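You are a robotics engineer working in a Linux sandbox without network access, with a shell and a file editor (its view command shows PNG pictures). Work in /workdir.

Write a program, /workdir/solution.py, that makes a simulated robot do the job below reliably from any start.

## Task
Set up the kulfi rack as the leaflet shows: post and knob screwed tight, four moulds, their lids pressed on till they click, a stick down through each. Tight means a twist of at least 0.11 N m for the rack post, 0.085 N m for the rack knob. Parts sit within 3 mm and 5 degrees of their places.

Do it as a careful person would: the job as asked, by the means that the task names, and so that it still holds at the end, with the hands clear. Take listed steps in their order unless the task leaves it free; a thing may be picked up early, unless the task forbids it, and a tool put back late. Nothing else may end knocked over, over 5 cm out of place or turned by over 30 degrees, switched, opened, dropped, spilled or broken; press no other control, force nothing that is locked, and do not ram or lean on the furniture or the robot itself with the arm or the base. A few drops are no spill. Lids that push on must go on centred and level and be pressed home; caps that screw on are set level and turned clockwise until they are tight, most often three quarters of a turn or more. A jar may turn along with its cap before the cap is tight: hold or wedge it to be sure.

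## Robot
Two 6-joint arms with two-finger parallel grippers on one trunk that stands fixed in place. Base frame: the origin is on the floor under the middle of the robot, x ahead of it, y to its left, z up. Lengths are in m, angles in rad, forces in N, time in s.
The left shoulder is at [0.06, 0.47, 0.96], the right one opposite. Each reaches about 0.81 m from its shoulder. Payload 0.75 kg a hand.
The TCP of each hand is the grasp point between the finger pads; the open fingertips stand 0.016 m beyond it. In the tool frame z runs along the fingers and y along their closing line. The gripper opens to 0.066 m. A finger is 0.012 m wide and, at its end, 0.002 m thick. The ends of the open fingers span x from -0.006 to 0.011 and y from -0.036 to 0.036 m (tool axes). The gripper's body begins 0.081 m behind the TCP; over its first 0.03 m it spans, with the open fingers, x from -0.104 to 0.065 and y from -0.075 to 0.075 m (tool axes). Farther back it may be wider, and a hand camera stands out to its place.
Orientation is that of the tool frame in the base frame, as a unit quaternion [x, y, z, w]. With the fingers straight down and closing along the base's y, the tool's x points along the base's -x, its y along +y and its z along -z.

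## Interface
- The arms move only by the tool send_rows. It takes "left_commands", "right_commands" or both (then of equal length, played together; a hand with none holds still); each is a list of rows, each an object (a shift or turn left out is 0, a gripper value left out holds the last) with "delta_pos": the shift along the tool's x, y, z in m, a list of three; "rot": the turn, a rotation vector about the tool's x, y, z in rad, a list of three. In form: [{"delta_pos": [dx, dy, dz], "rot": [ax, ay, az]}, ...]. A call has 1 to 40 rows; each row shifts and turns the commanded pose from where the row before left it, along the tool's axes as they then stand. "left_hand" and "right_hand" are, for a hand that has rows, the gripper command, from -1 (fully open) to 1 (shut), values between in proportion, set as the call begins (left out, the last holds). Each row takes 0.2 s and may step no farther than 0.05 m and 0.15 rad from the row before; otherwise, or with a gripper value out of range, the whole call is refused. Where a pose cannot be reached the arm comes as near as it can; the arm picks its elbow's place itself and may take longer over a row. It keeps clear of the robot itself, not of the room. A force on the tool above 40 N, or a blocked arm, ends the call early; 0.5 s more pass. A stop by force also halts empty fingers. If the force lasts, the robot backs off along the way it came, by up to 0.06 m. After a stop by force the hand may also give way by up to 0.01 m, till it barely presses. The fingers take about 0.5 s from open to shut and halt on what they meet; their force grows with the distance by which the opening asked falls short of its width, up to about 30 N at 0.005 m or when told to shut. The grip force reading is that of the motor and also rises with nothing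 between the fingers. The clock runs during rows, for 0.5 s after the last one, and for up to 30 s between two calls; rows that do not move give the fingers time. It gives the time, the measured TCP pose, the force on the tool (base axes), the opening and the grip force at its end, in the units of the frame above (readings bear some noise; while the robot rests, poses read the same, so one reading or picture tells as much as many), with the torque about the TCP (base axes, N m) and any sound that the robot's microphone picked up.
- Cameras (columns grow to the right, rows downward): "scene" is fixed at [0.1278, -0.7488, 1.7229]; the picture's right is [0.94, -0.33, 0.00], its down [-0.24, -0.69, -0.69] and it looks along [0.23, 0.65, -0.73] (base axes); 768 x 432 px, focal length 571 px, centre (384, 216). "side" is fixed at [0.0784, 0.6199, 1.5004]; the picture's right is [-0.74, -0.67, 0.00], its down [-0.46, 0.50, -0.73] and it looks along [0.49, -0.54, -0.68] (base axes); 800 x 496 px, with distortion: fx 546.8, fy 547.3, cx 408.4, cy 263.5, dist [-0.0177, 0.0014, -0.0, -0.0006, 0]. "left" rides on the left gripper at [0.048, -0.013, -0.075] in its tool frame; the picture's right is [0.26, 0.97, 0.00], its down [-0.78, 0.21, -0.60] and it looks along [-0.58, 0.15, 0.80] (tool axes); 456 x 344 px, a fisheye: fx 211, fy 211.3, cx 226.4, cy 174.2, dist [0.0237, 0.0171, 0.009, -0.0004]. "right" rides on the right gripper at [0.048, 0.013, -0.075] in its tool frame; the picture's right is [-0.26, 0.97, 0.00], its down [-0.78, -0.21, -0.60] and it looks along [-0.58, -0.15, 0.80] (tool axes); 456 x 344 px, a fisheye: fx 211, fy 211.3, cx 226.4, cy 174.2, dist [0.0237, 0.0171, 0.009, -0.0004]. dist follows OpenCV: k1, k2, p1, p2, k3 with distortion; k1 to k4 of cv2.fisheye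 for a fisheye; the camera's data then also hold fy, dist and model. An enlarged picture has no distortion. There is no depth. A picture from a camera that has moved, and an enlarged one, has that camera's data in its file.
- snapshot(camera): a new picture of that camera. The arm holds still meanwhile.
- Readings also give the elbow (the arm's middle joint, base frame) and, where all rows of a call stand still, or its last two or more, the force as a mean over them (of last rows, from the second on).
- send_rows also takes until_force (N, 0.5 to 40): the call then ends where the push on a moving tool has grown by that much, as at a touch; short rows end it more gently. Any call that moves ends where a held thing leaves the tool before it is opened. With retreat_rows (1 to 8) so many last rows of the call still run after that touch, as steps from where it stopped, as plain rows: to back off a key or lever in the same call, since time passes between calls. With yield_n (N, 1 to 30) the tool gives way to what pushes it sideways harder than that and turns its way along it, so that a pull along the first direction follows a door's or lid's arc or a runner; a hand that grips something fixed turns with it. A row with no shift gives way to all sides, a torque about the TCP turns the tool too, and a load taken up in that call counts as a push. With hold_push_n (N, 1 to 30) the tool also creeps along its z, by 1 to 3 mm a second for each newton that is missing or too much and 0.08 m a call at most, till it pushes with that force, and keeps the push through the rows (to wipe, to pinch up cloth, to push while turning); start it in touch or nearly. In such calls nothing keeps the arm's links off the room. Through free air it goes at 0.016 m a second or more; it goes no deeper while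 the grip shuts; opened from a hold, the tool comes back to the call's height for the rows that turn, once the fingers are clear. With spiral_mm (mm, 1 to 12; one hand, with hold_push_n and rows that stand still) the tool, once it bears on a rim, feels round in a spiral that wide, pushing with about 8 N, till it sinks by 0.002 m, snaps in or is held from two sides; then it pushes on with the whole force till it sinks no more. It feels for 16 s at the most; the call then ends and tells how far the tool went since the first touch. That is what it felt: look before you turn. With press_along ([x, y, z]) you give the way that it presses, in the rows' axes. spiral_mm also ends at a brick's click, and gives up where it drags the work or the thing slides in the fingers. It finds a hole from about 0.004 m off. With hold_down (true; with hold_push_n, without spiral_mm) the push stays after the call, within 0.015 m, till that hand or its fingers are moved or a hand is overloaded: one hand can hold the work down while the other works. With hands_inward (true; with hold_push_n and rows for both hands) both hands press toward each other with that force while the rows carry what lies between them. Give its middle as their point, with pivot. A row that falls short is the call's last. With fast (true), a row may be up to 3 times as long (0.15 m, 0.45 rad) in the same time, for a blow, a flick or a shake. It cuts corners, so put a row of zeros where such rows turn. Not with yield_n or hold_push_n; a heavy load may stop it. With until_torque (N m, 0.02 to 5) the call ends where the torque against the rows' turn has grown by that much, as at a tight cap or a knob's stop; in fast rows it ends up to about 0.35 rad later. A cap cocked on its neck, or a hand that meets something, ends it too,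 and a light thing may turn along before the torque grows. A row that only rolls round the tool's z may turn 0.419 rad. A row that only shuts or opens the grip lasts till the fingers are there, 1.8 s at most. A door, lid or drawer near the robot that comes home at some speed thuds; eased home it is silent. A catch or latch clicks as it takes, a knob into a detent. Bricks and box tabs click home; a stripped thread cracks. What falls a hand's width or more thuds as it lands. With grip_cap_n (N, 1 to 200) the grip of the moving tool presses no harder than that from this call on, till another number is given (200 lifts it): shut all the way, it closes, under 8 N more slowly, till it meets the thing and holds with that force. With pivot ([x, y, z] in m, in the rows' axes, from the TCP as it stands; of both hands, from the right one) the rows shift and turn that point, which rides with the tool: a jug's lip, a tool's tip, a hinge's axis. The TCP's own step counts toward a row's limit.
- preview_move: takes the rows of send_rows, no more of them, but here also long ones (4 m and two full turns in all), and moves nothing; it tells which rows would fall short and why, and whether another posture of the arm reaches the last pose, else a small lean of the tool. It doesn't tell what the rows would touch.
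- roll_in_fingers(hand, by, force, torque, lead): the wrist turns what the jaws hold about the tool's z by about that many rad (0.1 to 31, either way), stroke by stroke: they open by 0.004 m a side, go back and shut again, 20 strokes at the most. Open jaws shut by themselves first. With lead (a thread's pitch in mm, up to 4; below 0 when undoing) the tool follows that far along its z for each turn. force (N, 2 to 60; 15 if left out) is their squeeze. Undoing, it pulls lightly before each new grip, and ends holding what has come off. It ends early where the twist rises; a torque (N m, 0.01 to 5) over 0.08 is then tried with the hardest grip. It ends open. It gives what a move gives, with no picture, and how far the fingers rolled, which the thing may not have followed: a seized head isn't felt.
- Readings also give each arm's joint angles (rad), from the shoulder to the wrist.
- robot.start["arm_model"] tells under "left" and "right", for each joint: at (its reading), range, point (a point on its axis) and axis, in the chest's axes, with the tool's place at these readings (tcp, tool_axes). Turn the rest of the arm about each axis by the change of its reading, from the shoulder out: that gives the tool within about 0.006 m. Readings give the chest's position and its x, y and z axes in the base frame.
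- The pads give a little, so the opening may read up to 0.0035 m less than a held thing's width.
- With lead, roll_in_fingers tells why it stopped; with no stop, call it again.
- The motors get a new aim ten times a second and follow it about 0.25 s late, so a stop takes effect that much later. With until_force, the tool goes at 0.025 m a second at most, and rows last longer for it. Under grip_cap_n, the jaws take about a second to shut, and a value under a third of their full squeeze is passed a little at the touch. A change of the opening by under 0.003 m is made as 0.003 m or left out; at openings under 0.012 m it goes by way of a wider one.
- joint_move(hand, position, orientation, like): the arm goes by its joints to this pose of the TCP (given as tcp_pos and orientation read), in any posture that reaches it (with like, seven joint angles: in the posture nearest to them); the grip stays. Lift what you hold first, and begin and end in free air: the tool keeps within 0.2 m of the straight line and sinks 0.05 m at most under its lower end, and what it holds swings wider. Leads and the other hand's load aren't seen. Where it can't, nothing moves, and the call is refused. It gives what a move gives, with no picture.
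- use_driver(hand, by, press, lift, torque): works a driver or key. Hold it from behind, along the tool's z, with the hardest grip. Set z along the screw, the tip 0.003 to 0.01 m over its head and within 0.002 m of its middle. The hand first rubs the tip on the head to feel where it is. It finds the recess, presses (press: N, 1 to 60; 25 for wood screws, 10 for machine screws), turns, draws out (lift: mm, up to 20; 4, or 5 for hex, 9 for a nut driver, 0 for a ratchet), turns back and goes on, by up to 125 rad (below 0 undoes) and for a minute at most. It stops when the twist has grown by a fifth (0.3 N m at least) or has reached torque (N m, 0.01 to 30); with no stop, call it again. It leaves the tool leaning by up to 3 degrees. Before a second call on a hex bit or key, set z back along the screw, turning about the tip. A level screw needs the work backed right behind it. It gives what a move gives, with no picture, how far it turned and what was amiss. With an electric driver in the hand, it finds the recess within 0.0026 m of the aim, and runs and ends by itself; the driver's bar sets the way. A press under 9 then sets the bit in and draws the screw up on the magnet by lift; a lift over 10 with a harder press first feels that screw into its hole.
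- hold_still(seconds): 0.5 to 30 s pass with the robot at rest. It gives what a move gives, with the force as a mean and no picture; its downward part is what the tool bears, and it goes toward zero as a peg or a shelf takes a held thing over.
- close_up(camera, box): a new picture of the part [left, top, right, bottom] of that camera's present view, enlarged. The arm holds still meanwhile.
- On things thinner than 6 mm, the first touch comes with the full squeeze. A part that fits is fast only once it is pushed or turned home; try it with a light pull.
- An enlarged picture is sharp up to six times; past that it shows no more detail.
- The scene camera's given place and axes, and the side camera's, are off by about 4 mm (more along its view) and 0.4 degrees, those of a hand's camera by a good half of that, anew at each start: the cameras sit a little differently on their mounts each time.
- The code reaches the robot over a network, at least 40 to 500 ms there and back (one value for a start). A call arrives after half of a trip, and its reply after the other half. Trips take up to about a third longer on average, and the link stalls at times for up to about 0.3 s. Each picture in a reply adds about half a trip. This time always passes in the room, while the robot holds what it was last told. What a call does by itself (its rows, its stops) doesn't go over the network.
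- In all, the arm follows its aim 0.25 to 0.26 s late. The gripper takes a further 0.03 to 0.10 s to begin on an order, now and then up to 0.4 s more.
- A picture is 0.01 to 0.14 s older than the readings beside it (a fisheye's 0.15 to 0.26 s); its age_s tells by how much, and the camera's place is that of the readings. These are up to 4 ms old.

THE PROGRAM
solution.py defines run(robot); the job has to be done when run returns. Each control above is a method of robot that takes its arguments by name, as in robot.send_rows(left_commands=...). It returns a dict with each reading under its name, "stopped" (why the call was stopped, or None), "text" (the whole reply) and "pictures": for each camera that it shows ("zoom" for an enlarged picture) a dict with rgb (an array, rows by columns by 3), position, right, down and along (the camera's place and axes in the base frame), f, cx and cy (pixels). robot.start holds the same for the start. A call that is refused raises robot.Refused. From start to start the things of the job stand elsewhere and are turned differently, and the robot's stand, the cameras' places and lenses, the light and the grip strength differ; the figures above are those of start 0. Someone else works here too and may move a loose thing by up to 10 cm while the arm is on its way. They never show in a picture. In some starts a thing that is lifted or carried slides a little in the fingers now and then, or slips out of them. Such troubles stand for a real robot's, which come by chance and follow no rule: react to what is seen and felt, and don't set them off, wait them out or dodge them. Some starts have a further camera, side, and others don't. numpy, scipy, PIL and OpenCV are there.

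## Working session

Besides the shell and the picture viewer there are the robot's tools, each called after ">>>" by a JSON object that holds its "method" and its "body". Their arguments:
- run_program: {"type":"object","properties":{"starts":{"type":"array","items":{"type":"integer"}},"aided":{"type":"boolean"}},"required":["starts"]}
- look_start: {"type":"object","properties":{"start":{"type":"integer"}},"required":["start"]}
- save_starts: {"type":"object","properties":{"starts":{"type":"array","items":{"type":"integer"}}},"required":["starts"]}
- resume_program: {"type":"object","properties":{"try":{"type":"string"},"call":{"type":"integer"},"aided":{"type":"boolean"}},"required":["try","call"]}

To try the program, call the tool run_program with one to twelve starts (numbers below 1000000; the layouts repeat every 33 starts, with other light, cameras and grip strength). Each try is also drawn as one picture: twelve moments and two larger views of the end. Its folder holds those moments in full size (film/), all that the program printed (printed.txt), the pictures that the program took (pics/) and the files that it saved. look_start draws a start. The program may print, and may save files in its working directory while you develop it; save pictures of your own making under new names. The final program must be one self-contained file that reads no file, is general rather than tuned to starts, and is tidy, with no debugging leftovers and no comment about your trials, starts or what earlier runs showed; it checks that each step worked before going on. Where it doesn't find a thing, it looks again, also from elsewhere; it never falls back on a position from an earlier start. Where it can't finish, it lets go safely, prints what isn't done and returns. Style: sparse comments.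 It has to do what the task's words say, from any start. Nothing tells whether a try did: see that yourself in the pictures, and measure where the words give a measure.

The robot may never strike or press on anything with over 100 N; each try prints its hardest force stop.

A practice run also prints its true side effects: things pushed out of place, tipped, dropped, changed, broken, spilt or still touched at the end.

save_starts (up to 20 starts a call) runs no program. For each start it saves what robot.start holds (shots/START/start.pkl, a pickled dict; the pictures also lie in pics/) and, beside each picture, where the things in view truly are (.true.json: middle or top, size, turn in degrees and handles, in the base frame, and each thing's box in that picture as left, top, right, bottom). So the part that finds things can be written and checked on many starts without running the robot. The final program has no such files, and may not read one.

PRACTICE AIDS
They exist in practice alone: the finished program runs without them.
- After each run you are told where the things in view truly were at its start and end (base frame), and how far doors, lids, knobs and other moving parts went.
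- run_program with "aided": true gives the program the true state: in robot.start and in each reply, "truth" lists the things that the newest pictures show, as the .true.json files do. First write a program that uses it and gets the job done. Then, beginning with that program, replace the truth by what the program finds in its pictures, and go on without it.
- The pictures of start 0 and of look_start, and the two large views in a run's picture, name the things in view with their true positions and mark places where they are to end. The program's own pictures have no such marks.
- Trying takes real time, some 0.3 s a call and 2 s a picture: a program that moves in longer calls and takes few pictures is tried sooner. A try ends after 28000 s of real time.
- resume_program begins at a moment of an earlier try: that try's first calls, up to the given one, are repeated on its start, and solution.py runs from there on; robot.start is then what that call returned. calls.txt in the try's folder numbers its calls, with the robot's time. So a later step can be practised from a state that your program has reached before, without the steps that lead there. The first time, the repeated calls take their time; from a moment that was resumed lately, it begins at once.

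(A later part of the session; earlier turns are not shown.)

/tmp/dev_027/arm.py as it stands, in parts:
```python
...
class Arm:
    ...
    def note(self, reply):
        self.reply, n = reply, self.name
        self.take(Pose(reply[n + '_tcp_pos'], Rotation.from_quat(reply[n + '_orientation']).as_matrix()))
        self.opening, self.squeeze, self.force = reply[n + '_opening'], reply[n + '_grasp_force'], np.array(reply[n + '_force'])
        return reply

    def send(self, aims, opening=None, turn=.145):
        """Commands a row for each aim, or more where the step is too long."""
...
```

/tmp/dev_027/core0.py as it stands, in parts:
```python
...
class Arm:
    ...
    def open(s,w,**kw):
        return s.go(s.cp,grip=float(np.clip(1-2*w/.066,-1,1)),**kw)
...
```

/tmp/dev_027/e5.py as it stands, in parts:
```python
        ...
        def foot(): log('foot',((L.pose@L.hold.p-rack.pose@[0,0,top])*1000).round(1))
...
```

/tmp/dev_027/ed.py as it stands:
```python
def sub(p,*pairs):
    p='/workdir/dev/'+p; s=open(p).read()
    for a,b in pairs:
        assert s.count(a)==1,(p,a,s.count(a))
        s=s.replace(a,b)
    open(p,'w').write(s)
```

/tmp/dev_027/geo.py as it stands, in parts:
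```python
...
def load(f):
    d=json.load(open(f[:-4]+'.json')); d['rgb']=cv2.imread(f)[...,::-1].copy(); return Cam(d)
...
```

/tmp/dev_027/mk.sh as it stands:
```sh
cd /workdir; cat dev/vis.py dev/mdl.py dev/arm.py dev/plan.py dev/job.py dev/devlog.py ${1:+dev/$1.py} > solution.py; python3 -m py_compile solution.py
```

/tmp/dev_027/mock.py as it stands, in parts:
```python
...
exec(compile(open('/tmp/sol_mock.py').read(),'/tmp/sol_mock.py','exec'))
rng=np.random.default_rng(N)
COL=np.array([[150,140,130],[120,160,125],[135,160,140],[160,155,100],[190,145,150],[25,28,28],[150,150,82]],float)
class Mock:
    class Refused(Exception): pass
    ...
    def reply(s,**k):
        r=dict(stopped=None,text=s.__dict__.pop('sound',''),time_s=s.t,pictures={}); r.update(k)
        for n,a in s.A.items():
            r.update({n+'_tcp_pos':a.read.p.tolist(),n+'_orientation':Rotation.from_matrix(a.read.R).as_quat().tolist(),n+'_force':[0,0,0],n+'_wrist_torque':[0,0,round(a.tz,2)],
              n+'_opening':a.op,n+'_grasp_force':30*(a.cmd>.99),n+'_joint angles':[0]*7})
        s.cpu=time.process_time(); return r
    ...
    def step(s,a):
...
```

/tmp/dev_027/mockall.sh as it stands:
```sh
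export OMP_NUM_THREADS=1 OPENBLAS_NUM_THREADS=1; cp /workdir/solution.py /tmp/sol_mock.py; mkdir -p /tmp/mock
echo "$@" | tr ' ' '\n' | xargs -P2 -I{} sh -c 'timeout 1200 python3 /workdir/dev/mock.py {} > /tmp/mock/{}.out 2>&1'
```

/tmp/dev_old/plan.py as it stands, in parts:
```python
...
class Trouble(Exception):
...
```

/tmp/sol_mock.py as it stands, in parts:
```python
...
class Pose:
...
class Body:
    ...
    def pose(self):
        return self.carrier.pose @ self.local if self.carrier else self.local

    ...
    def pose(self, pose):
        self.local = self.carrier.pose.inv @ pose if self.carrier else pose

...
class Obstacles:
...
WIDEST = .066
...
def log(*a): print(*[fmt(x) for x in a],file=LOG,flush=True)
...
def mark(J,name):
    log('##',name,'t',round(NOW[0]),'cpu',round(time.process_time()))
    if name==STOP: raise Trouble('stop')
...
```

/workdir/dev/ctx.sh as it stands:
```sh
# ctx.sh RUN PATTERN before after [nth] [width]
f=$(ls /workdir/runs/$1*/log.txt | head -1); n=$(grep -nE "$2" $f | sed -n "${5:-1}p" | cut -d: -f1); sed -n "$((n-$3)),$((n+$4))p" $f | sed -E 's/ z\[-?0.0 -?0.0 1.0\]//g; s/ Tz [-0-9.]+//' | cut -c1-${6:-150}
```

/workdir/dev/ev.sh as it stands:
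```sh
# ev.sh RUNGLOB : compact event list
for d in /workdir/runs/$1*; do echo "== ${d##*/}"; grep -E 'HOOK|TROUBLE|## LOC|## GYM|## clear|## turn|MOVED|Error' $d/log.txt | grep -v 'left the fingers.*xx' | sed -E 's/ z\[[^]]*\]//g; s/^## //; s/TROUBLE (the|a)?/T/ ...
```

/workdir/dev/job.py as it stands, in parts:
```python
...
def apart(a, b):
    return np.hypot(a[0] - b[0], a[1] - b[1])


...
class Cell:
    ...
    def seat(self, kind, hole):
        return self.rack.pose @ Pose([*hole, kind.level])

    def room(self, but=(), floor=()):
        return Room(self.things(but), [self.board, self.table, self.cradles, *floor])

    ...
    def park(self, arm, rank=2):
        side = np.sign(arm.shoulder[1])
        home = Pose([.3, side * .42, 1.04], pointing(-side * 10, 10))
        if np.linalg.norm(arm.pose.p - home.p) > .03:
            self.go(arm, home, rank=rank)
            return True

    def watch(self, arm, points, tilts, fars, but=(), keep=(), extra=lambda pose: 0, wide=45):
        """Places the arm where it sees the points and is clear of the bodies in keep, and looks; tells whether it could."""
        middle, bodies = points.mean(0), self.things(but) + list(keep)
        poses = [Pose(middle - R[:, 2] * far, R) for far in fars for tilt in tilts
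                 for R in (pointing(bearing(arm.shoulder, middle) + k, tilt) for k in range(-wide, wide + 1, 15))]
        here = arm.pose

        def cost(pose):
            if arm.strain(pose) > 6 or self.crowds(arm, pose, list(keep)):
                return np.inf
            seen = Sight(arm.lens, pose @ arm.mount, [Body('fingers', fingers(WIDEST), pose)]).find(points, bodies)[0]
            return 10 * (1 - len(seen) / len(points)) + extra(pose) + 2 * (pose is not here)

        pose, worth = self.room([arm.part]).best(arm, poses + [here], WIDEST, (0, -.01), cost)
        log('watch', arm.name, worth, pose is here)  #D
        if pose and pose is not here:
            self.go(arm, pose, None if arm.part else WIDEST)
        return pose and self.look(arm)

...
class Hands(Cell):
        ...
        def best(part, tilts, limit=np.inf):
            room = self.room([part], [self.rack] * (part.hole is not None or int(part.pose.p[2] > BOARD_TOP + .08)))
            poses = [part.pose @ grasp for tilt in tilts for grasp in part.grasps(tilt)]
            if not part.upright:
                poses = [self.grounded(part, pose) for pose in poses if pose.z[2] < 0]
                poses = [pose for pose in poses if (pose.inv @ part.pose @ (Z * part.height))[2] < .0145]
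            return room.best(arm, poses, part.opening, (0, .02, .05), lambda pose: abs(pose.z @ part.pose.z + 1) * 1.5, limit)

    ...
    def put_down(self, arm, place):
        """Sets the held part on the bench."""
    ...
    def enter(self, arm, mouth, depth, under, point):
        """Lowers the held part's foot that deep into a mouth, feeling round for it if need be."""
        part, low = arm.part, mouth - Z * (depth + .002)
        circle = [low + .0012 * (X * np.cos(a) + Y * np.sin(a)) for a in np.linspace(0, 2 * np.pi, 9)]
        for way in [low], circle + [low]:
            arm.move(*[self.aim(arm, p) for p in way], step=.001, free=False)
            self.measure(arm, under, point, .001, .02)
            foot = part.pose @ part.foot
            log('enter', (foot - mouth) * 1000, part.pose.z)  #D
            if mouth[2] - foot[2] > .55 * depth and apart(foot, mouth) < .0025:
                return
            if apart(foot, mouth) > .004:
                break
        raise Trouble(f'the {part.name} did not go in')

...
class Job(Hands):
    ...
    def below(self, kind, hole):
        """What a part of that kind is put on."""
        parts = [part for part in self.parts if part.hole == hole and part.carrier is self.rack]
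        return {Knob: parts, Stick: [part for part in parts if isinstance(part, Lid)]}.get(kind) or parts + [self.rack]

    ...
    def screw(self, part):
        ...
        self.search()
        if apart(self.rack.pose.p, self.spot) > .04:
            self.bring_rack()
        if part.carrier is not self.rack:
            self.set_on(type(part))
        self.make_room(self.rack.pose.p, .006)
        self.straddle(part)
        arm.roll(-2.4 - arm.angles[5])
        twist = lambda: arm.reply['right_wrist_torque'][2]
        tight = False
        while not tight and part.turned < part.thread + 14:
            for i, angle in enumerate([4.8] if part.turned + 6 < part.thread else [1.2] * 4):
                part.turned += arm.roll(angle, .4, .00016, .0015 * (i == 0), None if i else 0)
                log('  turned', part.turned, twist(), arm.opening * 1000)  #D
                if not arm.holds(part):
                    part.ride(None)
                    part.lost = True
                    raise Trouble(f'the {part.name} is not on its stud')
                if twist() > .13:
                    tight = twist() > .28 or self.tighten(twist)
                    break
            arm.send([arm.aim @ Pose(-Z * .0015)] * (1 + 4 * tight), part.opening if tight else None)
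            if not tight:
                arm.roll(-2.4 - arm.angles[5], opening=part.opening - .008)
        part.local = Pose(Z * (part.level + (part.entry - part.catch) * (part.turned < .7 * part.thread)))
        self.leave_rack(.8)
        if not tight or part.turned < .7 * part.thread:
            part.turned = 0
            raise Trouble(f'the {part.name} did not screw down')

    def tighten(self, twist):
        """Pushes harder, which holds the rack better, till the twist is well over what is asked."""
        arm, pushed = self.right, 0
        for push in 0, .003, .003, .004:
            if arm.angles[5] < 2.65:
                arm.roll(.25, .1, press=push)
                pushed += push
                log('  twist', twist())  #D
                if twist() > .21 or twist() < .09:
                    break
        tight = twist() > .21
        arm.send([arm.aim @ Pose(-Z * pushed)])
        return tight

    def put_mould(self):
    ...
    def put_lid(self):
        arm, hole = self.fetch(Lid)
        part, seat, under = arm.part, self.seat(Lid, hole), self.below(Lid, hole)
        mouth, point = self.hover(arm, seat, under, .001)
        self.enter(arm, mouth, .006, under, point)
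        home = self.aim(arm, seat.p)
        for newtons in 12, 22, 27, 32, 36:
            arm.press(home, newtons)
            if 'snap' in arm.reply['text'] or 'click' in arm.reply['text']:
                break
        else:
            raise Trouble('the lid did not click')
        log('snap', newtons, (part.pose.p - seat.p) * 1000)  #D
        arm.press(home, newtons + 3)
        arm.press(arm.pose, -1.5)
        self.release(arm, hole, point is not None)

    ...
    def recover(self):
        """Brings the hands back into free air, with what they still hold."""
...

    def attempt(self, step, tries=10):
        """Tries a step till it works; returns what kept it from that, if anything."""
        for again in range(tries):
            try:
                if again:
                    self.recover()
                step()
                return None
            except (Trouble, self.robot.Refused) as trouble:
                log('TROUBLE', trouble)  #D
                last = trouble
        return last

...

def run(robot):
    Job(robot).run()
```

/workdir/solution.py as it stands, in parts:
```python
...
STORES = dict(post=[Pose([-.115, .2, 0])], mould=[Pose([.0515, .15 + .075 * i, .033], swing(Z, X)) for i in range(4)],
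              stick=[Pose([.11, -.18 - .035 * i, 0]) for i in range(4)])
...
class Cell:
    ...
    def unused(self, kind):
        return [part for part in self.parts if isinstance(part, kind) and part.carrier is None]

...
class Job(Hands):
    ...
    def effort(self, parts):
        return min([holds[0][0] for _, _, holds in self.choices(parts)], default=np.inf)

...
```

```bash
cd /workdir; grep -nE '^(over|enter|TROUBLE|## stick|plan)' runs/027_start1008/log.txt | sed -n '/## stick 1/,$p' | cut -c1-110 | head -80
```

```text
726:## stick 1 t 1066 cpu 58
727:plan Stick right 0.0228 ((0.8 r) (0 r) (0 r) (0.2 r))
751:over [-0.8 1 15.3] [0.015 -0.013 1]
755:over [1.4 0.3 10.3] [0.02 -0.018 1]
759:over [2.2 -0.1 8.6] [-0.002 -0.013 1]
763:over [1.46 -0.36 4.66] [0.003 -0.006 1]
767:over [1.58 -0.53 2.71] [0.003 -0.003 1]
769:over [1.93 1.3 1.64] [-0.003 -0.006 1]
773:enter [2.83 2.6 -1.67] [0.013 -0.014 1]
777:enter [3.68 3.96 -0.67] [-0.012 -0.034 0.999]
778:TROUBLE the stick did not go in
780:plan Stick right 0 ((0.2 r) (0.2 r) (0.3 r) (0.1 r))
792:over [1.4 0.7 10.6] [0.001 0.002 1]
796:over [2.4 0.2 8.4] [-0.008 0.013 1]
800:over [2.9 0.4 7.5] [-0.013 0.017 1]
804:over [4.1 1.7 7.2] [-0.015 0.017 1]
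808:over [2.73 1.04 6.93] [-0.014 0.018 1]
810:over [0.388 -0.517 0.868] [-0.002 0.026 1]
814:enter [2.09 3.4 -0.56] [-0.004 0.043 0.999]
818:enter [2.58 3.11 -1.21] [-0.019 0.008 1]
819:TROUBLE the stick did not go in
821:plan Stick right 0 ((0.1 r) (0.3 r) (0.4 r) (0.2 r))
830:over [-1.8 0.1 9.4] [0.025 -0.019 0.999]
834:over [2.4 1.4 9.3] [-0.022 -0.01 1]
838:over [2.83 2.31 5.82] [-0.029 -0.002 1]
842:over [1.22 1.59 1.22] [-0.008 -0.004 1]
846:over [1.36 1.47 2.52] [-0.009 -0.006 1]
848:over [0.8 1.47 3.06] [-0.009 -0.007 1]
852:enter [0.9 1.5 -10.6] [-0.011 -0.01 1]
860:## stick 2 t 1234 cpu 65
861:plan Stick right 0.0252 ((0 r) (0 r) (0.2 r))
881:over [-2.6 -3.6 7.9] [0.013 0.024 1]
885:over [-0.64 1.2 6.63] [0.001 0.022 1]
889:over [0.57 1.39 5.13] [0.002 0.021 1]
893:over [1.31 1.22 2.34] [0.002 0.02 1]
897:over [-0.47 0.87 -3.82] [0.009 0 1]
899:over [-0.95 -0.7 -1.13] [0.002 -0.001 1]
903:enter [3.7 -0.6 -14] [-0.011 -0.01 1]
907:enter [3.5 -3.1 -10.7] [0.001 -0.01 1]
908:TROUBLE the stick did not go in
910:plan Stick right 0 ((-0 r) (-0 r) (-0 r))
919:over [0.6 -3.1 13.5] [-0.006 0.009 1]
923:over [3.4 1.4 9.7] [-0.017 0.005 1]
927:over [2.92 1.67 6.8] [-0.015 0.008 1]
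931:over [1.35 -0.6 3.15] [-0.012 0.013 1]
935:over [1.51 0.9 3.17] [-0.013 0.01 1]
937:over [1.25 1.32 3.68] [-0.013 0.008 1]
941:enter [0.5 0.6 -14.2] [-0.009 0.012 1]
949:## stick 3 t 1337 cpu 70
950:plan Stick right 0.0905 ((0.1 r) (0.2 r))
970:over [-1.7 1.5 8.9] [0.002 0.017 1]
974:over [1 0.1 7.1] [-0.001 0.019 1]
976:over [2.74 -0.45 3.93] [-0.012 0.017 1]
980:over [2 1.26 4.81] [-0.004 0.019 1]
984:enter [2.3 6.6 -10.4] [0.005 -0.01 1]
985:TROUBLE the stick did not go in
988:plan Stick right 0 ((-0 r) (-0 r))
999:over [1.6 1.9 16.6] [-0.005 -0.012 1]
1003:over [1.8 2.1 11.9] [-0.007 -0.018 1]
1007:over [1.8 0.9 7.8] [-0.005 -0.012 1]
1011:over [2.69 1.21 3.97] [-0.004 -0.015 1]
1015:over [1.29 1.22 4.42] [-0.005 -0.02 1]
1017:over [0 0.2 4.66] [-0.004 -0.017 1]
1021:enter [1.2 5.2 -14.1] [-0.006 -0.036 0.999]
1022:TROUBLE the stick did not go in
1025:plan Stick right 0 ((0 r) (0 r))
1034:over [2.2 -0.8 20.8] [-0.01 -0.015 1]
1038:over [2.5 2.5 12] [-0.01 -0.026 1]
1042:over [1.84 1.81 5.49] [-0.007 -0.025 1]
1046:over [-0.03 1.11 3.72] [-0.003 -0.021 1]
1048:over [-0.16 1.13 4.42] [-0.007 -0.02 1]
1052:enter [0.1 -0.6 -13.9] [0.001 -0.002 1]
1062:## stick 4 t 1469 cpu 76
1063:plan Stick right 0.0905 ((0.2 r))
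1087:over [-1.2 2.4 14.1] [-0.004 -0.006 1]
1091:over [2 2.1 10.2] [-0.01 -0.002 1]
1095:over [3.3 2.2 9.1] [-0.011 -0.001 1]
1099:over [2.78 -0.26 4.51] [-0.006 -0.004 1]
1103:over [0.64 -0.7 2.99] [0 -0.008 1]
1105:over [0.7 0.2 3.47] [-0.005 -0.003 1]
```

```bash
cd /workdir; sed -n '745,778p;893,908p;976,986p;1015,1022p' runs/027_start1008/log.txt | sed -E 's/ Tz [-0-9.]+//; s/ z\[[^]]*\]//g' | cut -c1-150; for r in runs/027_*; do grep -E '^(enter|over|## (post|the|mould|lid|stick))' $r/log.txt | awk '/^##/{k=$2" "$3; if($2!="the")k=$2} /^over/{o=$2" "$3" "$4} /^enter/{if(o!="")print k"|"o"|"$2,$3,$4; o=""}'; done > /tmp/oe.txt; python3 - <<'EOF'
import numpy as np,collections
D=collections.defaultdict(list)
for l in open('/tmp/oe.txt'):
    k,a,b=l.strip().split('|'); f=lambda s:[float(x) for x in s.strip('[]').split()]
    D[k].append(f(a)+f(b))
np.set_printoptions(precision=2,suppress=True)
for k,v in D.items():
    v=np.array(v); print(k,len(v),'over',v[:,:3].mean(0),v[:,:3].std(0),'enter',v[:,3:].mean(0),v[:,3:].std(0))
EOF
```

```text
 . 1106 l send 23 open 0.066 [432.1 117 951.6] lag [-2 1 -6] F [-10 5 2] op 65.6 0
  go miss [-1 -1 -2 -1 4 2] q [-0.41 0.69 1.44 -1.28 1.2 2.04]
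pic 180 l  [-0.3 0.4 0.2] [0 0.1 -0.1] 675 0.66
 . 1109 r send 6 [388.5 -60.3 1012] lag [3 0 -30] F [8 19 1] op 3.8 33
pic 181 r  [0 0 0] [0 0 0] 92 0.67 (stick <[390.0 -60.3 879.7]> 92 0.64)
pic 182 l zoom [0.5 1.5 -0.5] [-0.1 0.1 0] 242 0.63 (stick <[388.8 -59.4 880.6]> 77 0.56)
over [-0.8 1 15.3] [0.015 -0.013 1]
 . 1112 r send 3 [390.9 -61.2 1007] lag [2 1 -29] F [7 18 1] op 3.8 33
pic 183 r  [0 0 0] [0 0 0] 92 0.69 (stick <[391.1 -60.1 874.6]> 92 0.66)
pic 184 l zoom [0 0.1 -0.1] [0 0 0] 254 0.66 (stick <[391.1 -60.1 875.6]> 85 0.67)
over [1.4 0.3 10.3] [0.02 -0.018 1]
 . 1115 r send 3 [388.6 -60.6 1005] lag [3 -2 -8] F [-1 -3 2] op 3.8 34
pic 185 r  [0 0 0] [0 0 0] 91 0.69 (stick <[392.0 -60.5 873.1]> 91 0.66)
pic 186 l zoom [0.1 0.2 0] [0 0 0] 260 0.67 (stick <[391.9 -60.5 873.9]> 89 0.66)
over [2.2 -0.1 8.6] [-0.002 -0.013 1]
 . 1118 r send 3 [388.4 -60.1 1001] lag [3 -4 -12] F [-5 -14 -2] op 3.8 33
pic 187 r  [0 0 0] [0 0 0] 92 0.68 (stick <[391.3 -60.8 869.2]> 92 0.65)
pic 188 l zoom [0.1 0.1 0] [0 0 0] 271 0.67 (stick <[391.2 -60.7 869.9]> 97 0.7)
over [1.46 -0.36 4.66] [0.003 -0.006 1]
 . 1121 r send 2 [388.5 -59.7 999.3] lag [4 -3 -9] F [-2 -5 1] op 3.8 33
pic 189 r  [0 0 0] [0 0 0] 92 0.65 (stick <[391.2 -60.9 866.9]> 92 0.62)
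pic 190 l zoom [0 0.4 -0.1] [0 0 0] 272 0.67 (stick <[391.3 -60.9 868.0]> 98 0.68)
over [1.58 -0.53 2.71] [0.003 -0.003 1]
 . 1123 r send 2 [388.4 -58.2 997.5] lag [4 -3 -10] F [1 2 4] op 3.8 33
over [1.93 1.3 1.64] [-0.003 -0.006 1]
 . 1128 r send 17 [390.8 -57.9 993.7] lag [7 -3 4] F [3 10 17] op 3.8 33
pic 191 r  [0 0 0] [0 0 0] 94 0.65 (stick <[395.8 -60.2 863.4]> 94 0.63)
pic 192 l zoom [-0.1 -0.4 0.1] [0 0 0] 266 0.65 (stick <[392.5 -57.8 863.6]> 98 0.6)
enter [2.83 2.6 -1.67] [0.013 -0.014 1]
 . 1135 r send 25 [388.2 -59 993.1] lag [5 -3 4] F [-2 -5 10] op 3.8 33
pic 193 r  [0 0 0] [0 0 0] 92 0.66 (stick <[396.6 -58.7 863.4]> 92 0.63)
pic 194 l zoom [-0.1 -0.1 0] [0 0 0] 263 0.66 (stick <[393.4 -56.4 864.6]> 101 0.64)
enter [3.68 3.96 -0.67] [-0.012 -0.034 0.999]
TROUBLE the stick did not go in
over [1.31 1.22 2.34] [0.002 0.02 1]
 . 1276 r send 3 [426.4 -137.2 1007] lag [3 -3 -28] F [14 7 2] op 3.8 33
pic 239 r  [0 0 -0.1] [0 0 0] 120 0.79 (stick <[424.9 -126.1 862.4]> 77 0.78)
pic 240 l zoom [-0.3 -0.2 0] [0 0 0] 253 0.17 (stick <[424.5 -125.1 861.5]> 78 0.22)
over [-0.47 0.87 -3.82] [0.009 0 1]
 . 1279 r send 3 [425.8 -138.5 1009] lag [2 -3 -29] F [15 8 2] op 3.8 33
over [-0.95 -0.7 -1.13] [0.002 -0.001 1]
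 . 1282 r send 15 [427.5 -139.4 996.2] lag [1 -6 -11] F [-1 -1 4] op 3.8 34
pic 241 r  [0 0.3 -0.1] [0 0 0] 126 0.81 (stick <[428.7 -126.8 851.4]> 78 0.79)
pic 242 l zoom [-2 2 -0.1] [0 0 0] 249 0.4 (stick <[428.7 -126.6 851.3]> 75 0.01)
enter [3.7 -0.6 -14] [-0.011 -0.01 1]
 . 1288 r send 14 [427.2 -136.7 995.8] lag [4 -4 -27] F [7 4 -1] op 3.8 32
pic 243 r  [-0.1 -0.3 -0.1] [0 0 0] 122 0.82 (stick <[427.3 -125.3 851.2]> 76 0.81)
pic 244 l zoom [0 0.2 -0.1] [0 0 0] 246 0.58 (stick <[428.4 -129.1 854.6]> 77 0.61)
enter [3.5 -3.1 -10.7] [0.001 -0.01 1]
TROUBLE the stick did not go in
over [2.74 -0.45 3.93] [-0.012 0.017 1]
 . 1375 r send 4 [427.8 -133.8 1017] lag [3 -6 -30] F [-2 -1 -6] op 3.8 33
 . 1376 r send 3 [428.5 -131.1 1013] lag [2 -6 -11] F [2 0 3] op 3.8 33
 . 1378 r send 3 [428 -131.8 1008] lag [2 -5 -9] F [1 1 5] op 3.8 33
over [2 1.26 4.81] [-0.004 0.019 1]
 . 1383 r send 21 [428.4 -130.7 992.6] lag [2 -3 -6] F [7 4 11] op 3.8 33
pic 269 r  [-0.2 0.6 0] [0 0 0] 122 0.82 (stick <[427.8 -121.3 854.9]> 75 0.83)
pic 270 l zoom [-0.2 0.5 0] [0 0 0] 267 0.2 (stick <[427.5 -119.8 854.6]> 94 0.23)
enter [2.3 6.6 -10.4] [0.005 -0.01 1]
TROUBLE the stick did not go in
 . 1386 l send 3 [455.9 -4.9 923] lag [-3 -1 -31] F [-2 0 -5] op 65.6 0
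over [1.29 1.22 4.42] [-0.005 -0.02 1]
 . 1419 r send 2 [357 -171.4 1005] lag [2 -6 -20] F [3 1 -1] op 3.8 32
over [0 0.2 4.66] [-0.004 -0.017 1]
 . 1424 r send 20 [357.5 -168.6 985.8] lag [1 -5 -10] F [1 1 5] op 3.8 33
pic 283 r  [-0.1 0.1 -0.2] [0 0 0] 124 0.75 (stick <[359.7 -157.1 850.5]> 75 0.74)
pic 284 l zoom [-0.1 0.5 -0.1] [0 0 0] 263 0.45 (stick <[359.7 -157.5 851.1]> 85 0.1)
enter [1.2 5.2 -14.1] [-0.006 -0.036 0.999]
TROUBLE the stick did not go in
the post 12 over [ 0.33 -0.2   3.38] [0.76 0.88 1.37] enter [-0.05 -0.01 -3.47] [0.3  0.26 0.76]
the knob 12 over [0.28 0.01 3.1 ] [0.7  0.66 1.06] enter [-0.24 -0.09 -2.18] [0.22 0.32 1.08]
lid 52 over [0.25 0.01 3.16] [0.77 0.88 1.26] enter [ 0.54  0.62 -6.52] [1.13 1.02 2.59]
stick 56 over [0.13 0.33 2.92] [0.9  0.84 1.79] enter [  0.31   0.93 -12.65] [1.12 1.62 3.87]
```

```bash
cd /workdir; for r in runs/027_* runs/025_*; do grep -E '^(enter|over|TROUBLE)' $r/log.txt | awk -v r=${r##*/} '/^over/{o=$2" "$3" "$4; e=""} /^enter/{e=e" "$2" "$3" "$4} /did not go in/{print r,$3,"over",o,"enter",e}'; done | cut -c1-130; for r in runs/027_*; do grep -E '^(enter|snap|## )' $r/log.txt | awk '/^enter/{e=$2" "$3" "$4; n++} /^snap/{print n,e,"|",$2,$3,$4,$5} /^##/{n=0}'; done | awk '{printf "%s; ",$0}' | cut -c1-2500
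```

```text
027_start1008 lid over [-1.53 -0.09 3.04] enter  [2.43 2.85 0.6] [2.22 3.03 0.01]
027_start1008 stick over [1.93 1.3 1.64] enter  [2.83 2.6 -1.67] [3.68 3.96 -0.67]
027_start1008 stick over [0.388 -0.517 0.868] enter  [2.09 3.4 -0.56] [2.58 3.11 -1.21]
027_start1008 stick over [-0.95 -0.7 -1.13] enter  [3.7 -0.6 -14] [3.5 -3.1 -10.7]
027_start1008 stick over [2 1.26 4.81] enter  [2.3 6.6 -10.4]
027_start1008 stick over [0 0.2 4.66] enter  [1.2 5.2 -14.1]
027_start1009 stick over [0.83 1.43 2.9] enter  [3.41 3.94 -0.14]
027_start1011 lid over [-0.23 -0.11 2.33] enter  [2.56 2.29 -1.65] [1.7 3.57 -2.39]
027_start1014 stick over [1.11 -1.15 4.23] enter  [-1.9 3 -12.1] [-1.9 2.6 -14.8]
027_start1015 lid over [1.25 1.04 4.16] enter  [2.81 2.35 0.43] [4.07 3.78 0.39]
027_start1015 stick over [0.29 -0.9 6.7] enter  [4.45 6.35 1.89]
027_start995 lid over [-0.01 2.06 4.01] enter  [1.04 2.22 0.02] [2.75 2.07 1.44]
025_start1 stick over [-0.27 0.81 2.49] enter  [1.57 1.82 -0.56] [2.99 2.73 -1.67]
025_start1 stick over [-0.21 -0.46 5.74] enter  [4.1 -3.8 -14.5]
025_start1 stick over [0.21 -0.61 4.23] enter  [3.6 -2.1 -12.6]
025_start16 stick over [0.6 3.9 10.4] enter  [-1.47 3.81 0.79]
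025_start17 stick over [0.85 -1.81 4.7] enter  [1.11 1.19 -3.02] [2.92 3.13 -3.12]
025_start17 stick over [0.7 -1.83 5.52] enter  [2.18 0.4 -4.87] [3.16 2.44 -4.83]
025_start4 stick over [0.29 0.19 4.4] enter  [-0.233 -0.28 0.771] [0.52 -0.81 -1.3]
025_start7 lid over [-0.4 -1.03 -0.63] enter  [-0.958 -0.042 -1.001] [-0.914 -0.058 -0.862]
2 [-0.8 1.2 -8.9] | 27 [0.335 -0.161 -0.235]; 1 [-0.42 0.87 -6.06] | 32 [1.21 0.36 -2.47]; 1 [0.48 2.35 -5.87] | 32 [0.59 1.24 -1.85]; 2 [-0.6 0.8 -7] | 22 [0.452 0.679 0.133]; 3 [0.8 0.5 -7.9] | 27 [-0.066 -0.086 0.27]; 1 [0.5 -0.3 -8.4] | 27 [1.68 0.19 0.73]; 1 [1.8 0.5 -7.1] | 27 [0.242 -0.703 -0.081]; 1 [0.8 1.5 -8.9] | 27 [-0.267 0.992 0.58]; 1 [0.4 1.3 -7.9] | 27 [0.502 0.633 0.95]; 1 [1.4 1 -8.5] | 22 [0.947 0.204 0.641]; 1 [1.6 1 -7.5] | 22 [0.34 -0.61 -0.077]; 1 [0.6 0.1 -8.7] | 27 [0.368 -0.136 0.85]; 1 [-0.02 1.58 -4.91] | 27 [1.71 -0.36 -0.41]; 1 [-0.34 0.12 -4.76] | 32 [0.78 0.13 -1.45]; 2 [-0.5 -1.2 -7.3] | 22 [1.58 -0.2 -0.54]; 3 [1.5 1.4 -7.5] | 32 [0.34 -1 -3.22]; 1 [1.39 1.49 -6.13] | 27 [1.23 -0.16 0.09]; 1 [-0.29 -0.53 -6.32] | 27 [1.14 -0.18 0.41]; 1 [1.77 0.88 -5.95] | 22 [0.416 -0.261 -0.595]; 2 [0.1 -0.1 -8.8] | 32 [-0.097 -0.766 0.304]; 1 [-1.6 -1 -8.6] | 27 [0.844 0.049 0.127]; 1 [0.59 -0.46 -6.51] | 22 [0.805 -0.275 0.733]; 1 [-1 1.1 -8.9] | 27 [1.19 0.43 0.39]; 1 [1.44 1 -6.45] | 27 [1.19 0.24 0.34]; 3 [0.9 0.8 -7.2] | 27 [0.061 0.863 -0.308]; 1 [1.8 1.6 -9.1] | 27 [-0.011 0.168 0.165]; 1 [0.8 1.1 -8.5] | 27 [1.34 1.27 0.99]; 1 [1.4 -0.2 -8.2] | 22 [-0.35 -0.82 1.09]; 1 [1.07 0.86 -5.73] | 27 [2.36 -0.13 -0.29]; 1 [-1 -1.2 -8.7] | 27 [-0.34 -0.852 0.198]; 1 [-0.32 1.18 -5.48] | 27 [0.7 -1.67 0.13]; 1 [-0.5 0.9 -6.83] | 27 [-0.981 -0.689 0.737]; 1 [0.4 0.6 -8.4] | 27 [0.44 0.615 0.429]; 1 [0 -1.8 -7.4] | 27 [0.712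 0.613 0.455]; 1 [-1.6 0.4 -8.9] | 22 [-1.05 1.2 0.27]; 1 [0.7 0.2 -8.8] | 27 [1.21 0.45 0.22]; 1 [-1.5 -0.6 -8.9] | 27 [0.861 -0.345 -0.235]; 1 [-0.29 -0.16 -6.77] | 27 [-0.199 -0.159 0.223]; 1 [-0.1 1.2 -7.8] | 27 [1.56 -0.15 0.04]; 1 [1.53 0.4 -5.42] | 32 [1.51 1.39 -1.4]; 3 [-1.2 -0.1 -8.8] | 27 [0.947 0.581 0.643]; 1 [1.6 -0.3 -8.6] | 27 [0.973 0.566 0.566]; 1 [0.42 -0.78 -6.47] | 27 [0.95 1.27 -0.1]; 1 [0.8 0.2 -8.1] | 27 [0.85 -1.06 0.51]; 1 [0 -0.5 -8.7] | 27 [-0.486 0.574 -0.087]; 1 [-0.6 -0.3 -7.4] | 27 [0.65 1.26 -0.29]; 1 [1 0.2 -7.2] | 32 [1.12 0.4 -2.28]; 1 [0.2 -0.5 -8.3] | 27 [0.527 -0.304 -0.094]; 
```

```bash
cd /workdir; cat > /tmp/e.py <<'EOF'
exec(open('/workdir/dev/ed.py').read())
s=open('/workdir/dev/job.py').read()
a=s.index('    def attempt(self'); b=s.index('def run(robot)')
s=s[:a]+'''    def attempt(self, name, step, tries=10):
        """Tries a step again and again, saying what goes wrong; tells whether it worked."""
        for _ in range(tries):
            try:
                self.recover()
                step()
                return True
            except Exception as trouble:
                print(f'{name}: {trouble}')
                log('TROUBLE', trouble, *[traceback.format_exc()] * (not isinstance(trouble, Trouble)))  #D
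        return False

    def stand_down(self):
        for arm in self.arms:
            if arm.part:
                self.put_down(arm, arm.part.origin)
        for arm in self.arms:
            self.park(arm)

    def run(self):
        post, knob = self.parts[:2]
        steps = [('finding the parts', self.survey), ('bringing the rack within reach', self.bring_rack),
                 ('post', partial(self.screw, post)), ('knob', partial(self.screw, knob))]
        steps += [(f'{kind.__name__.lower()} {n}', partial(self.fill, kind, n))
                  for kind in (Mould, Lid, Stick) for n in range(1, 5)]
        while steps and self.attempt(*steps[0]):
            steps.pop(0)
            mark(self, steps[0][0] if steps else 'all')  #D
        self.attempt('clearing the hands', self.stand_down, 4)
        print('Not done: ' + ', '.join(name for name, _ in steps) if steps else 'The kulfi rack is set up.')


'''+s[b:]
open('/workdir/dev/job.py','w').write(s)
sub('job.py',
("""            if mouth[2] - foot[2] > .55 * depth and apart(foot, mouth) < .0025:
                return
            if apart(foot, mouth) > .004:
""","""            deep, off = mouth[2] - foot[2], apart(foot, mouth)
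            if deep > .55 * depth and off < (.006 if deep > .012 else .0025):
                return
            if off > .004:
"""),
("""        twist = lambda: arm.reply['right_wrist_torque'][2]
        tight = False
""","""        tight = False
"""),
("log('  turned', part.turned, twist(),","log('  turned', part.turned, arm.twist,"),
("""                if twist() > .13:
                    tight = twist() > .28 or self.tighten(twist)
                    break
""","""                if arm.twist > .13:
                    twist = arm.twist if arm.twist > .28 else self.tighten(arm)
                    tight = twist > .21
                    break
"""),
("""            raise Trouble(f'the {part.name} did not screw down')
""","""            raise Trouble(f'the {part.name} did not screw down')
        print(f'{part.name}: tight at {twist:.2f} N m')
"""),
("""    def tighten(self, twist):
        \"\"\"Pushes harder, which holds the rack better, till the twist is well over what is asked.\"\"\"
        arm, pushed = self.right, 0
""","""    def tighten(self, arm):
        \"\"\"Pushes harder, which holds the rack better, till the twist is well over what is asked; returns the twist.\"\"\"
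        pushed = 0
"""),
("""                log('  twist', twist())  #D
                if twist() > .21 or twist() < .09:
                    break
        tight = twist() > .21
        arm.send([arm.aim @ Pose(-Z * pushed)])
        return tight
""","""                log('  twist', arm.twist)  #D
                if not .09 <= arm.twist <= .21:
                    break
        twist = arm.twist
        arm.send([arm.aim @ Pose(-Z * pushed)])
        return twist
"""),
)
sub('arm.py',
("""        self.opening, self.squeeze, self.force = reply[n + '_opening'], reply[n + '_grasp_force'], np.array(reply[n + '_force'])
        return reply
""","""        self.opening, self.squeeze, self.twist = reply[n + '_opening'], reply[n + '_grasp_force'], reply[n + '_wrist_torque'][2]
        self.force = np.array(reply[n + '_force'])  #D
"""))
EOF
python3 /tmp/e.py; grep -n 'note(' dev/*.py | grep -v '^dev/[et][0-9]' | cut -c1-140; grep -n "\.force" dev/job.py dev/arm.py dev/plan.py; grep -n "'the post'\|the post" dev/stop.py dev/ev.sh dev/lg.sh dev/slides.py
```

```text
dev/arm.py:43:        self.note(robot.start)
dev/arm.py:127:    def note(self, reply):
dev/arm.py:145:            self.note(self.robot.send_rows(**{self.name + '_commands': rows[i:i + 40]}, **grip))
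dev/arm.py:174:                self.note(self.robot.joint_move(hand=self.name, position=aim.p.tolist(), like=like,
dev/arm.py:178:                self.note(self.robot.send_rows(**{self.name + '_commands': [{'delta_pos': (.02 * Z @ self.read.R).tolist()}]}
dev/drops.py:9:    row=lambda v,k: arm.note(J.robot.send_rows(**{arm.name+'_commands':[{}]*k,arm.name+'_hand':v}))
dev/gym.py:28:        arm.note(s.robot.send_rows(**{arm.name+'_commands':[{}]*2,arm.name+'_hand':1-2*min(arm.opening+.008,.066)/.066}))
dev/arm.py:131:        self.force = np.array(reply[n + '_force'])  #D
dev/stop.py:1:STOP='the post'
```

```bash
cd /workdir; echo "STOP='post'" > dev/stop.py
cat > dev/fin.sh <<'EOF'
cd /workdir; python3 - <<'PY'
import re
parts=[open(f'dev/{n}.py').read().strip('\n') for n in ('head','vis','mdl','arm','plan','job')]
s=parts[0]+'\n'+'\n\n\n'.join(parts[1:])+'\n'
s=''.join(l for l in s.splitlines(True) if not l.rstrip().endswith('#D'))
open('solution.py','w').write(s)
PY
python3 -m py_compile solution.py; wc solution.py
EOF
cat > dev/head.py <<'EOF'
"""Sets up the kulfi rack: post, knob, four moulds, their lids, and a stick through each.

The things are modelled as simple solids. They are found by colour and their outlines are fitted to the pictures of
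the hand cameras, which also corrects the arms' readings. One hand brings a part while the other watches it go in.
"""
EOF
sh dev/fin.sh; cat > dev/lint.py <<'EOF'
import ast,re,collections,builtins
src=open('/workdir/solution.py').read(); t=ast.parse(src)
words=collections.Counter(re.findall(r'[A-Za-z_]\w*',src))
loads={n.id for n in ast.walk(t) if isinstance(n,ast.Name) and isinstance(n.ctx,ast.Load)}|{n.attr for n in ast.walk(t) if isinstance(n,ast.Attribute) and isinstance(n.ctx,ast.Load)}
defs={n.name for n in ast.walk(t) if isinstance(n,(ast.FunctionDef,ast.ClassDef))}|{n.id for n in ast.walk(t) if isinstance(n,ast.Name) and isinstance(n.ctx,ast.Store)}|{a.asname or a.name for n in ast.walk(t) if isinstance(n,(ast.Import,ast.ImportFrom)) for a in n.names}
attrs={n.attr for n in ast.walk(t) if isinstance(n,ast.Attribute) and isinstance(n.ctx,ast.Store)}
args={n.arg for n in ast.walk(t) if isinstance(n,ast.arg)}|{n.name for n in ast.walk(t) if isinstance(n,ast.ExceptHandler)}
print('unused',sorted((defs|attrs)-loads))
print('undefined',sorted({n.id for n in ast.walk(t) if isinstance(n,ast.Name)}-defs-args-set(dir(builtins))))
for f in ast.walk(t):
    if isinstance(f,ast.FunctionDef):
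        L={n.id for n in ast.walk(f) if isinstance(n,ast.Name) and isinstance(n.ctx,ast.Load)}
        S={n.id for n in ast.walk(f) if isinstance(n,ast.Name) and isinstance(n.ctx,ast.Store)}|{a.arg for a in f.args.args}
        if S-L-{'_','self'}: print(f.name,f.lineno,S-L-{'_','self'})
print('long',[(i+1,len(l)) for i,l in enumerate(src.split('\n')) if len(l)>130])
print('n>120',sum(len(l)>120 for l in src.split('\n')))
EOF
python3 dev/lint.py
```

```text
 1918 12239 98361 solution.py
unused ['_', '__matmul__']
undefined []
edges 154 {'eye'}
watch 1107 {'worth'}
put_lid 1839 {'part'}
long [(522, 132), (845, 136), (1068, 136), (1156, 134), (1200, 132), (1245, 133), (1377, 133), (1383, 131), (1576, 144), (1634, 136)]
n>120 59
```

```bash
cd /workdir; cat > /tmp/e.py <<'EOF'
exec(open('/workdir/dev/ed.py').read())
sub('job.py',
("""        pose, worth = self.room([arm.part]).best(arm, poses + [here], WIDEST, (0, -.01), cost)
        log('watch', arm.name, worth, pose is here)  #D
""","""        pose = self.room([arm.part]).best(arm, poses + [here], WIDEST, (0, -.01), cost)[0]
        log('watch', arm.name, bool(pose), pose is here)  #D
"""),
("""        part, seat, under = arm.part, self.seat(Lid, hole), self.below(Lid, hole)
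""","""        seat, under = self.seat(Lid, hole), self.below(Lid, hole)
"""),
("log('snap', newtons, (part.pose.p - seat.p) * 1000)","log('snap', newtons, (arm.part.pose.p - seat.p) * 1000)"))
sub('mock.py',("rng=np.random.default_rng(N)\n","rng=np.random.default_rng(N)\nif 'log' not in globals(): log=lambda *a: None; REC=[]; Obstacles.nearest=''\n"))
EOF
python3 /tmp/e.py; sh dev/mk.sh; sh dev/mockall.sh 3 9; tail -n 15 /tmp/mock/3.out /tmp/mock/9.out
```

```text
==> /tmp/mock/3.out <==
post: tight at 0.25 N m
knob: tight at 0.25 N m
stick 1: the stick did not go in
stick 1: the stick did not go in
stick 1: the stick did not go in
stick 1: the stick did not go in
stick 1: the stick did not go in
stick 1: the stick did not go in
stick 1: the stick did not go in
stick 1: the stick did not go in
stick 1: the stick did not go in
stick 1: the stick did not go in
Not done: stick 1, stick 2, stick 3, stick 4
MOCK 3 placed 10 t 1177 cpu 67 pics 237 hits 2

==> /tmp/mock/9.out <==
post: tight at 0.25 N m
knob: tight at 0.25 N m
mould 4: no way to take a mould
mould 4: no way to take a mould
mould 4: no way to take a mould
mould 4: no way to take a mould
mould 4: no way to take a mould
mould 4: no way to take a mould
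mould 4: no way to take a mould
mould 4: no way to take a mould
mould 4: no way to take a mould
mould 4: no way to take a mould
Not done: mould 4, lid 1, lid 2, lid 3, lid 4, stick 1, stick 2, stick 3, stick 4
MOCK 9 placed 5 t 782 cpu 47 pics 128 hits 0
```

```bash
cd /workdir; grep -E '^(##|TROUBLE|plan|spot|MOVED|   HIT)' /tmp/mock/9/log.txt | cut -c1-150 | head -60; sed -n '/## stick 1/,$p' /tmp/mock/3/log.txt | grep -vE '^ \.' | cut -c1-140 | head -40
```

```text
## bringing the rack within reach t 15 cpu 6
spot [433.6 -148.1 742] (0.722 0.493)
## clear lid <[403.4 -232.5 742.0] z[0.0 -0.0 1.0]> right <[403.6 -303.1 742.0] z[0.0 0.0 1.0]> 0.141
## clear lid <[399.0 -42.6 742.0] z[0.0 0.0 1.0]> right <[463.7 -383.1 742.0] z[0.0 0.0 1.0]> 0.705
## post t 111 cpu 15
plan Post left 0.201 ((1.5 l) (0.2 r))
## knob t 232 cpu 24
plan Knob left 0.0228 ((3.5 l) (0.5 r))
## mould 1 t 379 cpu 34
plan Mould left 1.59 ((4.4 l) (3.8 l))
## mould 2 t 425 cpu 40
plan Mould left 2 ()
## spin 90
plan Mould left 2 ((6.7 l) (5.8 l))
## mould 3 t 493 cpu 48
plan Mould left 3.93 ()
## spin 90
plan Mould left 3.93 ((10.4 l) (11.5 l))
## mould 4 t 561 cpu 56
## spin 30
TROUBLE no way to take a mould
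## spin 30
TROUBLE no way to take a mould
## spin 30
TROUBLE no way to take a mould
## spin 30
TROUBLE no way to take a mould
## spin 30
TROUBLE no way to take a mould
## spin 30
TROUBLE no way to take a mould
## spin 30
TROUBLE no way to take a mould
## spin 30
TROUBLE no way to take a mould
## spin 30
TROUBLE no way to take a mould
## spin 30
TROUBLE no way to take a mould
## end t 782 cpu 82
## stick 1 t 836 cpu 90
plan Stick right 0.0228 ((0 r) (0.3 r) (0 r) (1 r))
  go miss [0 0 0 0 -1 1] q [0.1 0.75 1.28 0.95 1.22 -1.88]
pic 136 r  [-0.1 -1.1 1.4] [-0.3 0 0] 722 0.61 (stick <[531.5 -266.9 742.2] z[0.008 0.008 1.0]> 48 0.53)
pic 137 r  [2.1 -0.7 -0.4] [0 0.2 0.2] 805 0.61 (stick <[532.7 -267.0 742.1] z[0.012 0.003 1.0]> 60 0.71)
at grasp [-0.016 0.018 -0.012 0.081 -0.135 -0.074]
   GRASP stick [2.6 0.1 7.5]
pic 138 r  [-1.1 0.5 0.8] [-0.1 -0.1 -0.1] 731 0.65 (stick <[532.9 -269.8 802.5] z[-0.012 0.021 1.0]> 100 0.73)
  go miss [0 0 1 -1 2 2] q [-0.21 -0.3 1.92 0.01 1.34 -0.04]
  go miss [0 0 1 -3 2 0] q [1.24 0.93 0.6 -0.89 1.72 1.66]
pic 139 r  [0.1 -0.4 0.1] [0 0 0] 517 0.76 (stick <[372.2 -24.0 899.7] z[0.053 -0.038 0.998]> 98 0.77)
watch left True False
  go miss [0 0 0 0 0 0] q [-0.39 0.65 1.53 -1.28 1.21 2.09]
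pic 140 l  [0.4 1.1 1] [0 0 -0.1] 676 0.62
pic 141 r  [0 0 0] [0 0 0] 105 0.79 (stick <[372.4 -43.3 883.1] z[0.024 -0.015 1.0]> 105 0.77)
pic 142 l zoom [-0.5 -0.5 -0.4] [0 0 0] 240 0.64 (stick <[369.7 -41.7 885.3] z[0.014 -0.009 1.0]> 66 0.28)
over [-4.9 3 20.2] [0.014 -0.009 1]
pic 143 r  [0 0 0] [0 0 0] 103 0.75 (stick <[374.8 -44.7 876.1] z[0.017 -0.01 1.0]> 103 0.72)
pic 144 l zoom [0 -0.1 -0.3] [0 0 0] 254 0.6 (stick <[375.1 -44.8 876.7] z[0.005 -0.004 1.0]> 80 0.18)
over [0.5 -0.2 11.5] [0.005 -0.004 1]
over [0 0 2.98] [0.005 -0.004 1]
pic 145 r  [0 0 0] [0 0 0] 100 0.78 (stick <[375.5 -45.1 864.5] z[0.004 -0.001 1.0]> 100 0.75)
pic 146 l zoom [0 0 -0.2] [0 0 0] 266 0.6 (stick <[380.0 -47.8 862.1] z[-0.015 0.011 1.0]> 99 0.28)
enter [5.42 -3.22 -3.11] [-0.015 0.011 1]
TROUBLE the stick did not go in
plan Stick right 0 ((0.2 r) (0.1 r) (0.2 r) (0.1 r))
  go miss [0 0 0 0 0 0] q [0.47 0.46 1.39 0.99 1.06 -1.52]
pic 147 r  [-0.1 1.1 0.7] [0 0 0] 238 0.81 (stick <[430.0 -110.9 900.8] z[0.002 0.001 1.0]> 85 0.8)
watch left True True
pic 148 l  [0.3 0.2 0.2] [0 0 0] 683 0.63
pic 149 r  [0 0 0] [0 0 0] 94 0.84 (stick <[413.8 -113.1 883.6] z[0.005 0.024 1.0]> 94 0.81)
pic 150 l zoom [0 0.1 0] [0 0 0] 241 0.8 (stick <[413.6 -114.0 883.9] z[0.007 0.03 1.0]> 88 0.7)
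over [-0.4 -4.4 18.8] [0.007 0.03 1]
pic 151 r  [0 0 0] [0 0 0] 96 0.82 (stick <[413.9 -111.3 875.9] z[-0.0 0.013 1.0]> 96 0.79)
pic 152 l zoom [0 0.1 0] [0 0 0] 256 0.79 (stick <[413.9 -111.7 875.7] z[0.001 0.017 1.0]> 105 0.7)
over [-0.1 -2.1 10.6] [0.001 0.017 1]
pic 153 r  [0 0 0] [0 0 0] 95 0.83 (stick <[414.0 -110.6 872.0] z[0.0 0.025 1.0]> 95 0.79)
pic 154 l zoom [0 0 0] [0 0 0] 266 0.79 (stick <[414.0 -109.7 871.9] z[0.001 0.016 1.0]> 115 0.72)
over [-0.01 -0.09 6.78] [0.001 0.016 1]
over [0 -0.01 2.99] [0.001 0.016 1]
```

```bash
cd /workdir; cat dev/g3.py | head -12; cat > /tmp/q.py <<'EOF'
import pickle,os,sys,glob,json
os.chdir('/tmp'); exec(open('/workdir/solution.py').read())
class R: pass
def setup(N):
    r=R(); r.start=pickle.load(open(f'/workdir/shots/{N}/start.pkl','rb')); J=Job(r)
    th={}
    for f in glob.glob(f'/workdir/shots/{N}/pics/*.true.json'):
        for t in json.load(open(f))['things']: th[(t['name'],tuple(t['centre']))]=t
    T=list(th.values()); B=[t for t in T if t['name']=='green parts board'][0]['centre']; J.board.pose=Pose([B[0],B[1],.742])
    for kind, seats in STORES.items():
        for part, seat in zip([part for part in J.parts if part.name == kind], seats):
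            part.pose, part.lost = J.board.pose @ seat, False
    J.T=T
    return J
if __name__=='__main__':
  for N in range(33):
    J=setup(N); ms=J.unused(Mould); out=[]
    for m in ms:
        for o in ms: o.lost = o is not m
        out.append(round(float(J.effort([m])),1))
    print(N,J.board.pose.p[:2],out)
EOF
python3 /tmp/q.py
```

```text
from dbg import *
D=pickle.load(open('/workdir/runs/007_start25/rec.pkl','rb'))['rec']; ims=[]
W=world(25); W.append(Body('cr',CRADLES,W[0].pose))
for i in (10,13,12):
    r=D[i]; v=View(r['pic']); cam=Pose(*r['eye']); im=r['pic']['rgb'][...,::-1].copy(); im=cv2.resize(im,None,fx=1.5,fy=1.5)
    for pc in CRADLES:
        for u in v.px(cam.inv@(W[0].pose.shifted([-.002,-.001,0])@pc.lines[0])): cv2.circle(im,(int(u[0]*1.5),int(u[1]*1.5)),0,(255,0,0),-1)
    ims.append(im)
for i in range(len(D)-8,len(D)): print(i,D[i]['cam'],D[i]['zoom'])
mont(ims,3,684,'/tmp/a.png')
0 [ 0.469 -0.02 ] [1.4, 1.2, 1.1, 1.0]
1 [ 0.469 -0.12 ] [2.1, 1.6, 1.3, 1.1]
2 [ 0.469 -0.02 ] [1.4, 1.2, 1.1, 1.0]
3 [ 0.419 -0.02 ] [1.1, 1.0, 1.0, 1.0]
4 [ 0.419 -0.07 ] [1.3, 1.0, 1.0, 1.0]
5 [ 0.369 -0.02 ] [1.0, 1.0, 1.0, 1.0]
6 [ 0.419 -0.02 ] [1.1, 1.0, 1.0, 1.0]
7 [ 0.469 -0.12 ] [2.1, 1.7, 1.3, 1.1]
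8 [ 0.419 -0.02 ] [1.1, 1.0, 1.0, 1.0]
9 [ 0.519 -0.17 ] [2.9, 3.2, 1.9, 1.5]
10 [ 0.419 -0.07 ] [1.3, 1.0, 1.0, 1.0]
11 [ 0.369 -0.02 ] [1.0, 1.0, 1.0, 1.0]
12 [ 0.419 -0.12 ] [1.6, 1.1, 1.0, 1.0]
13 [ 0.469 -0.12 ] [2.1, 1.7, 1.3, 1.1]
14 [ 0.369 -0.02 ] [1.0, 1.0, 1.0, 1.0]
15 [ 0.369 -0.07 ] [1.0, 1.0, 1.0, 1.0]
16 [ 0.419 -0.07 ] [1.3, 1.0, 1.0, 1.0]
17 [ 0.369 -0.02 ] [1.0, 1.0, 1.0, 1.0]
18 [ 0.469 -0.02 ] [1.4, 1.2, 1.1, 1.0]
19 [ 0.419 -0.12 ] [1.6, 1.1, 1.0, 1.0]
20 [ 0.369 -0.02 ] [1.0, 1.0, 1.0, 1.0]
21 [ 0.469 -0.07 ] [1.8, 1.3, 1.1, 1.0]
22 [ 0.469 -0.02 ] [1.4, 1.2, 1.1, 1.0]
23 [ 0.469 -0.12 ] [2.1, 1.7, 1.3, 1.1]
24 [ 0.419 -0.12 ] [1.6, 1.1, 1.0, 1.0]
25 [ 0.469 -0.02 ] [1.4, 1.2, 1.1, 1.0]
26 [ 0.469 -0.02 ] [1.4, 1.2, 1.1, 1.0]
27 [ 0.419 -0.07 ] [1.3, 1.0, 1.0, 1.0]
28 [ 0.369 -0.02 ] [1.0, 1.0, 1.0, 1.0]
29 [ 0.419 -0.07 ] [1.3, 1.0, 1.0, 1.0]
30 [ 0.369 -0.02 ] [1.0, 1.0, 1.0, 1.0]
31 [ 0.419 -0.12 ] [1.6, 1.1, 1.0, 1.0]
32 [ 0.419 -0.07 ] [1.3, 1.0, 1.0, 1.0]<string>:154: RuntimeWarning: divide by zero encountered in divide
```

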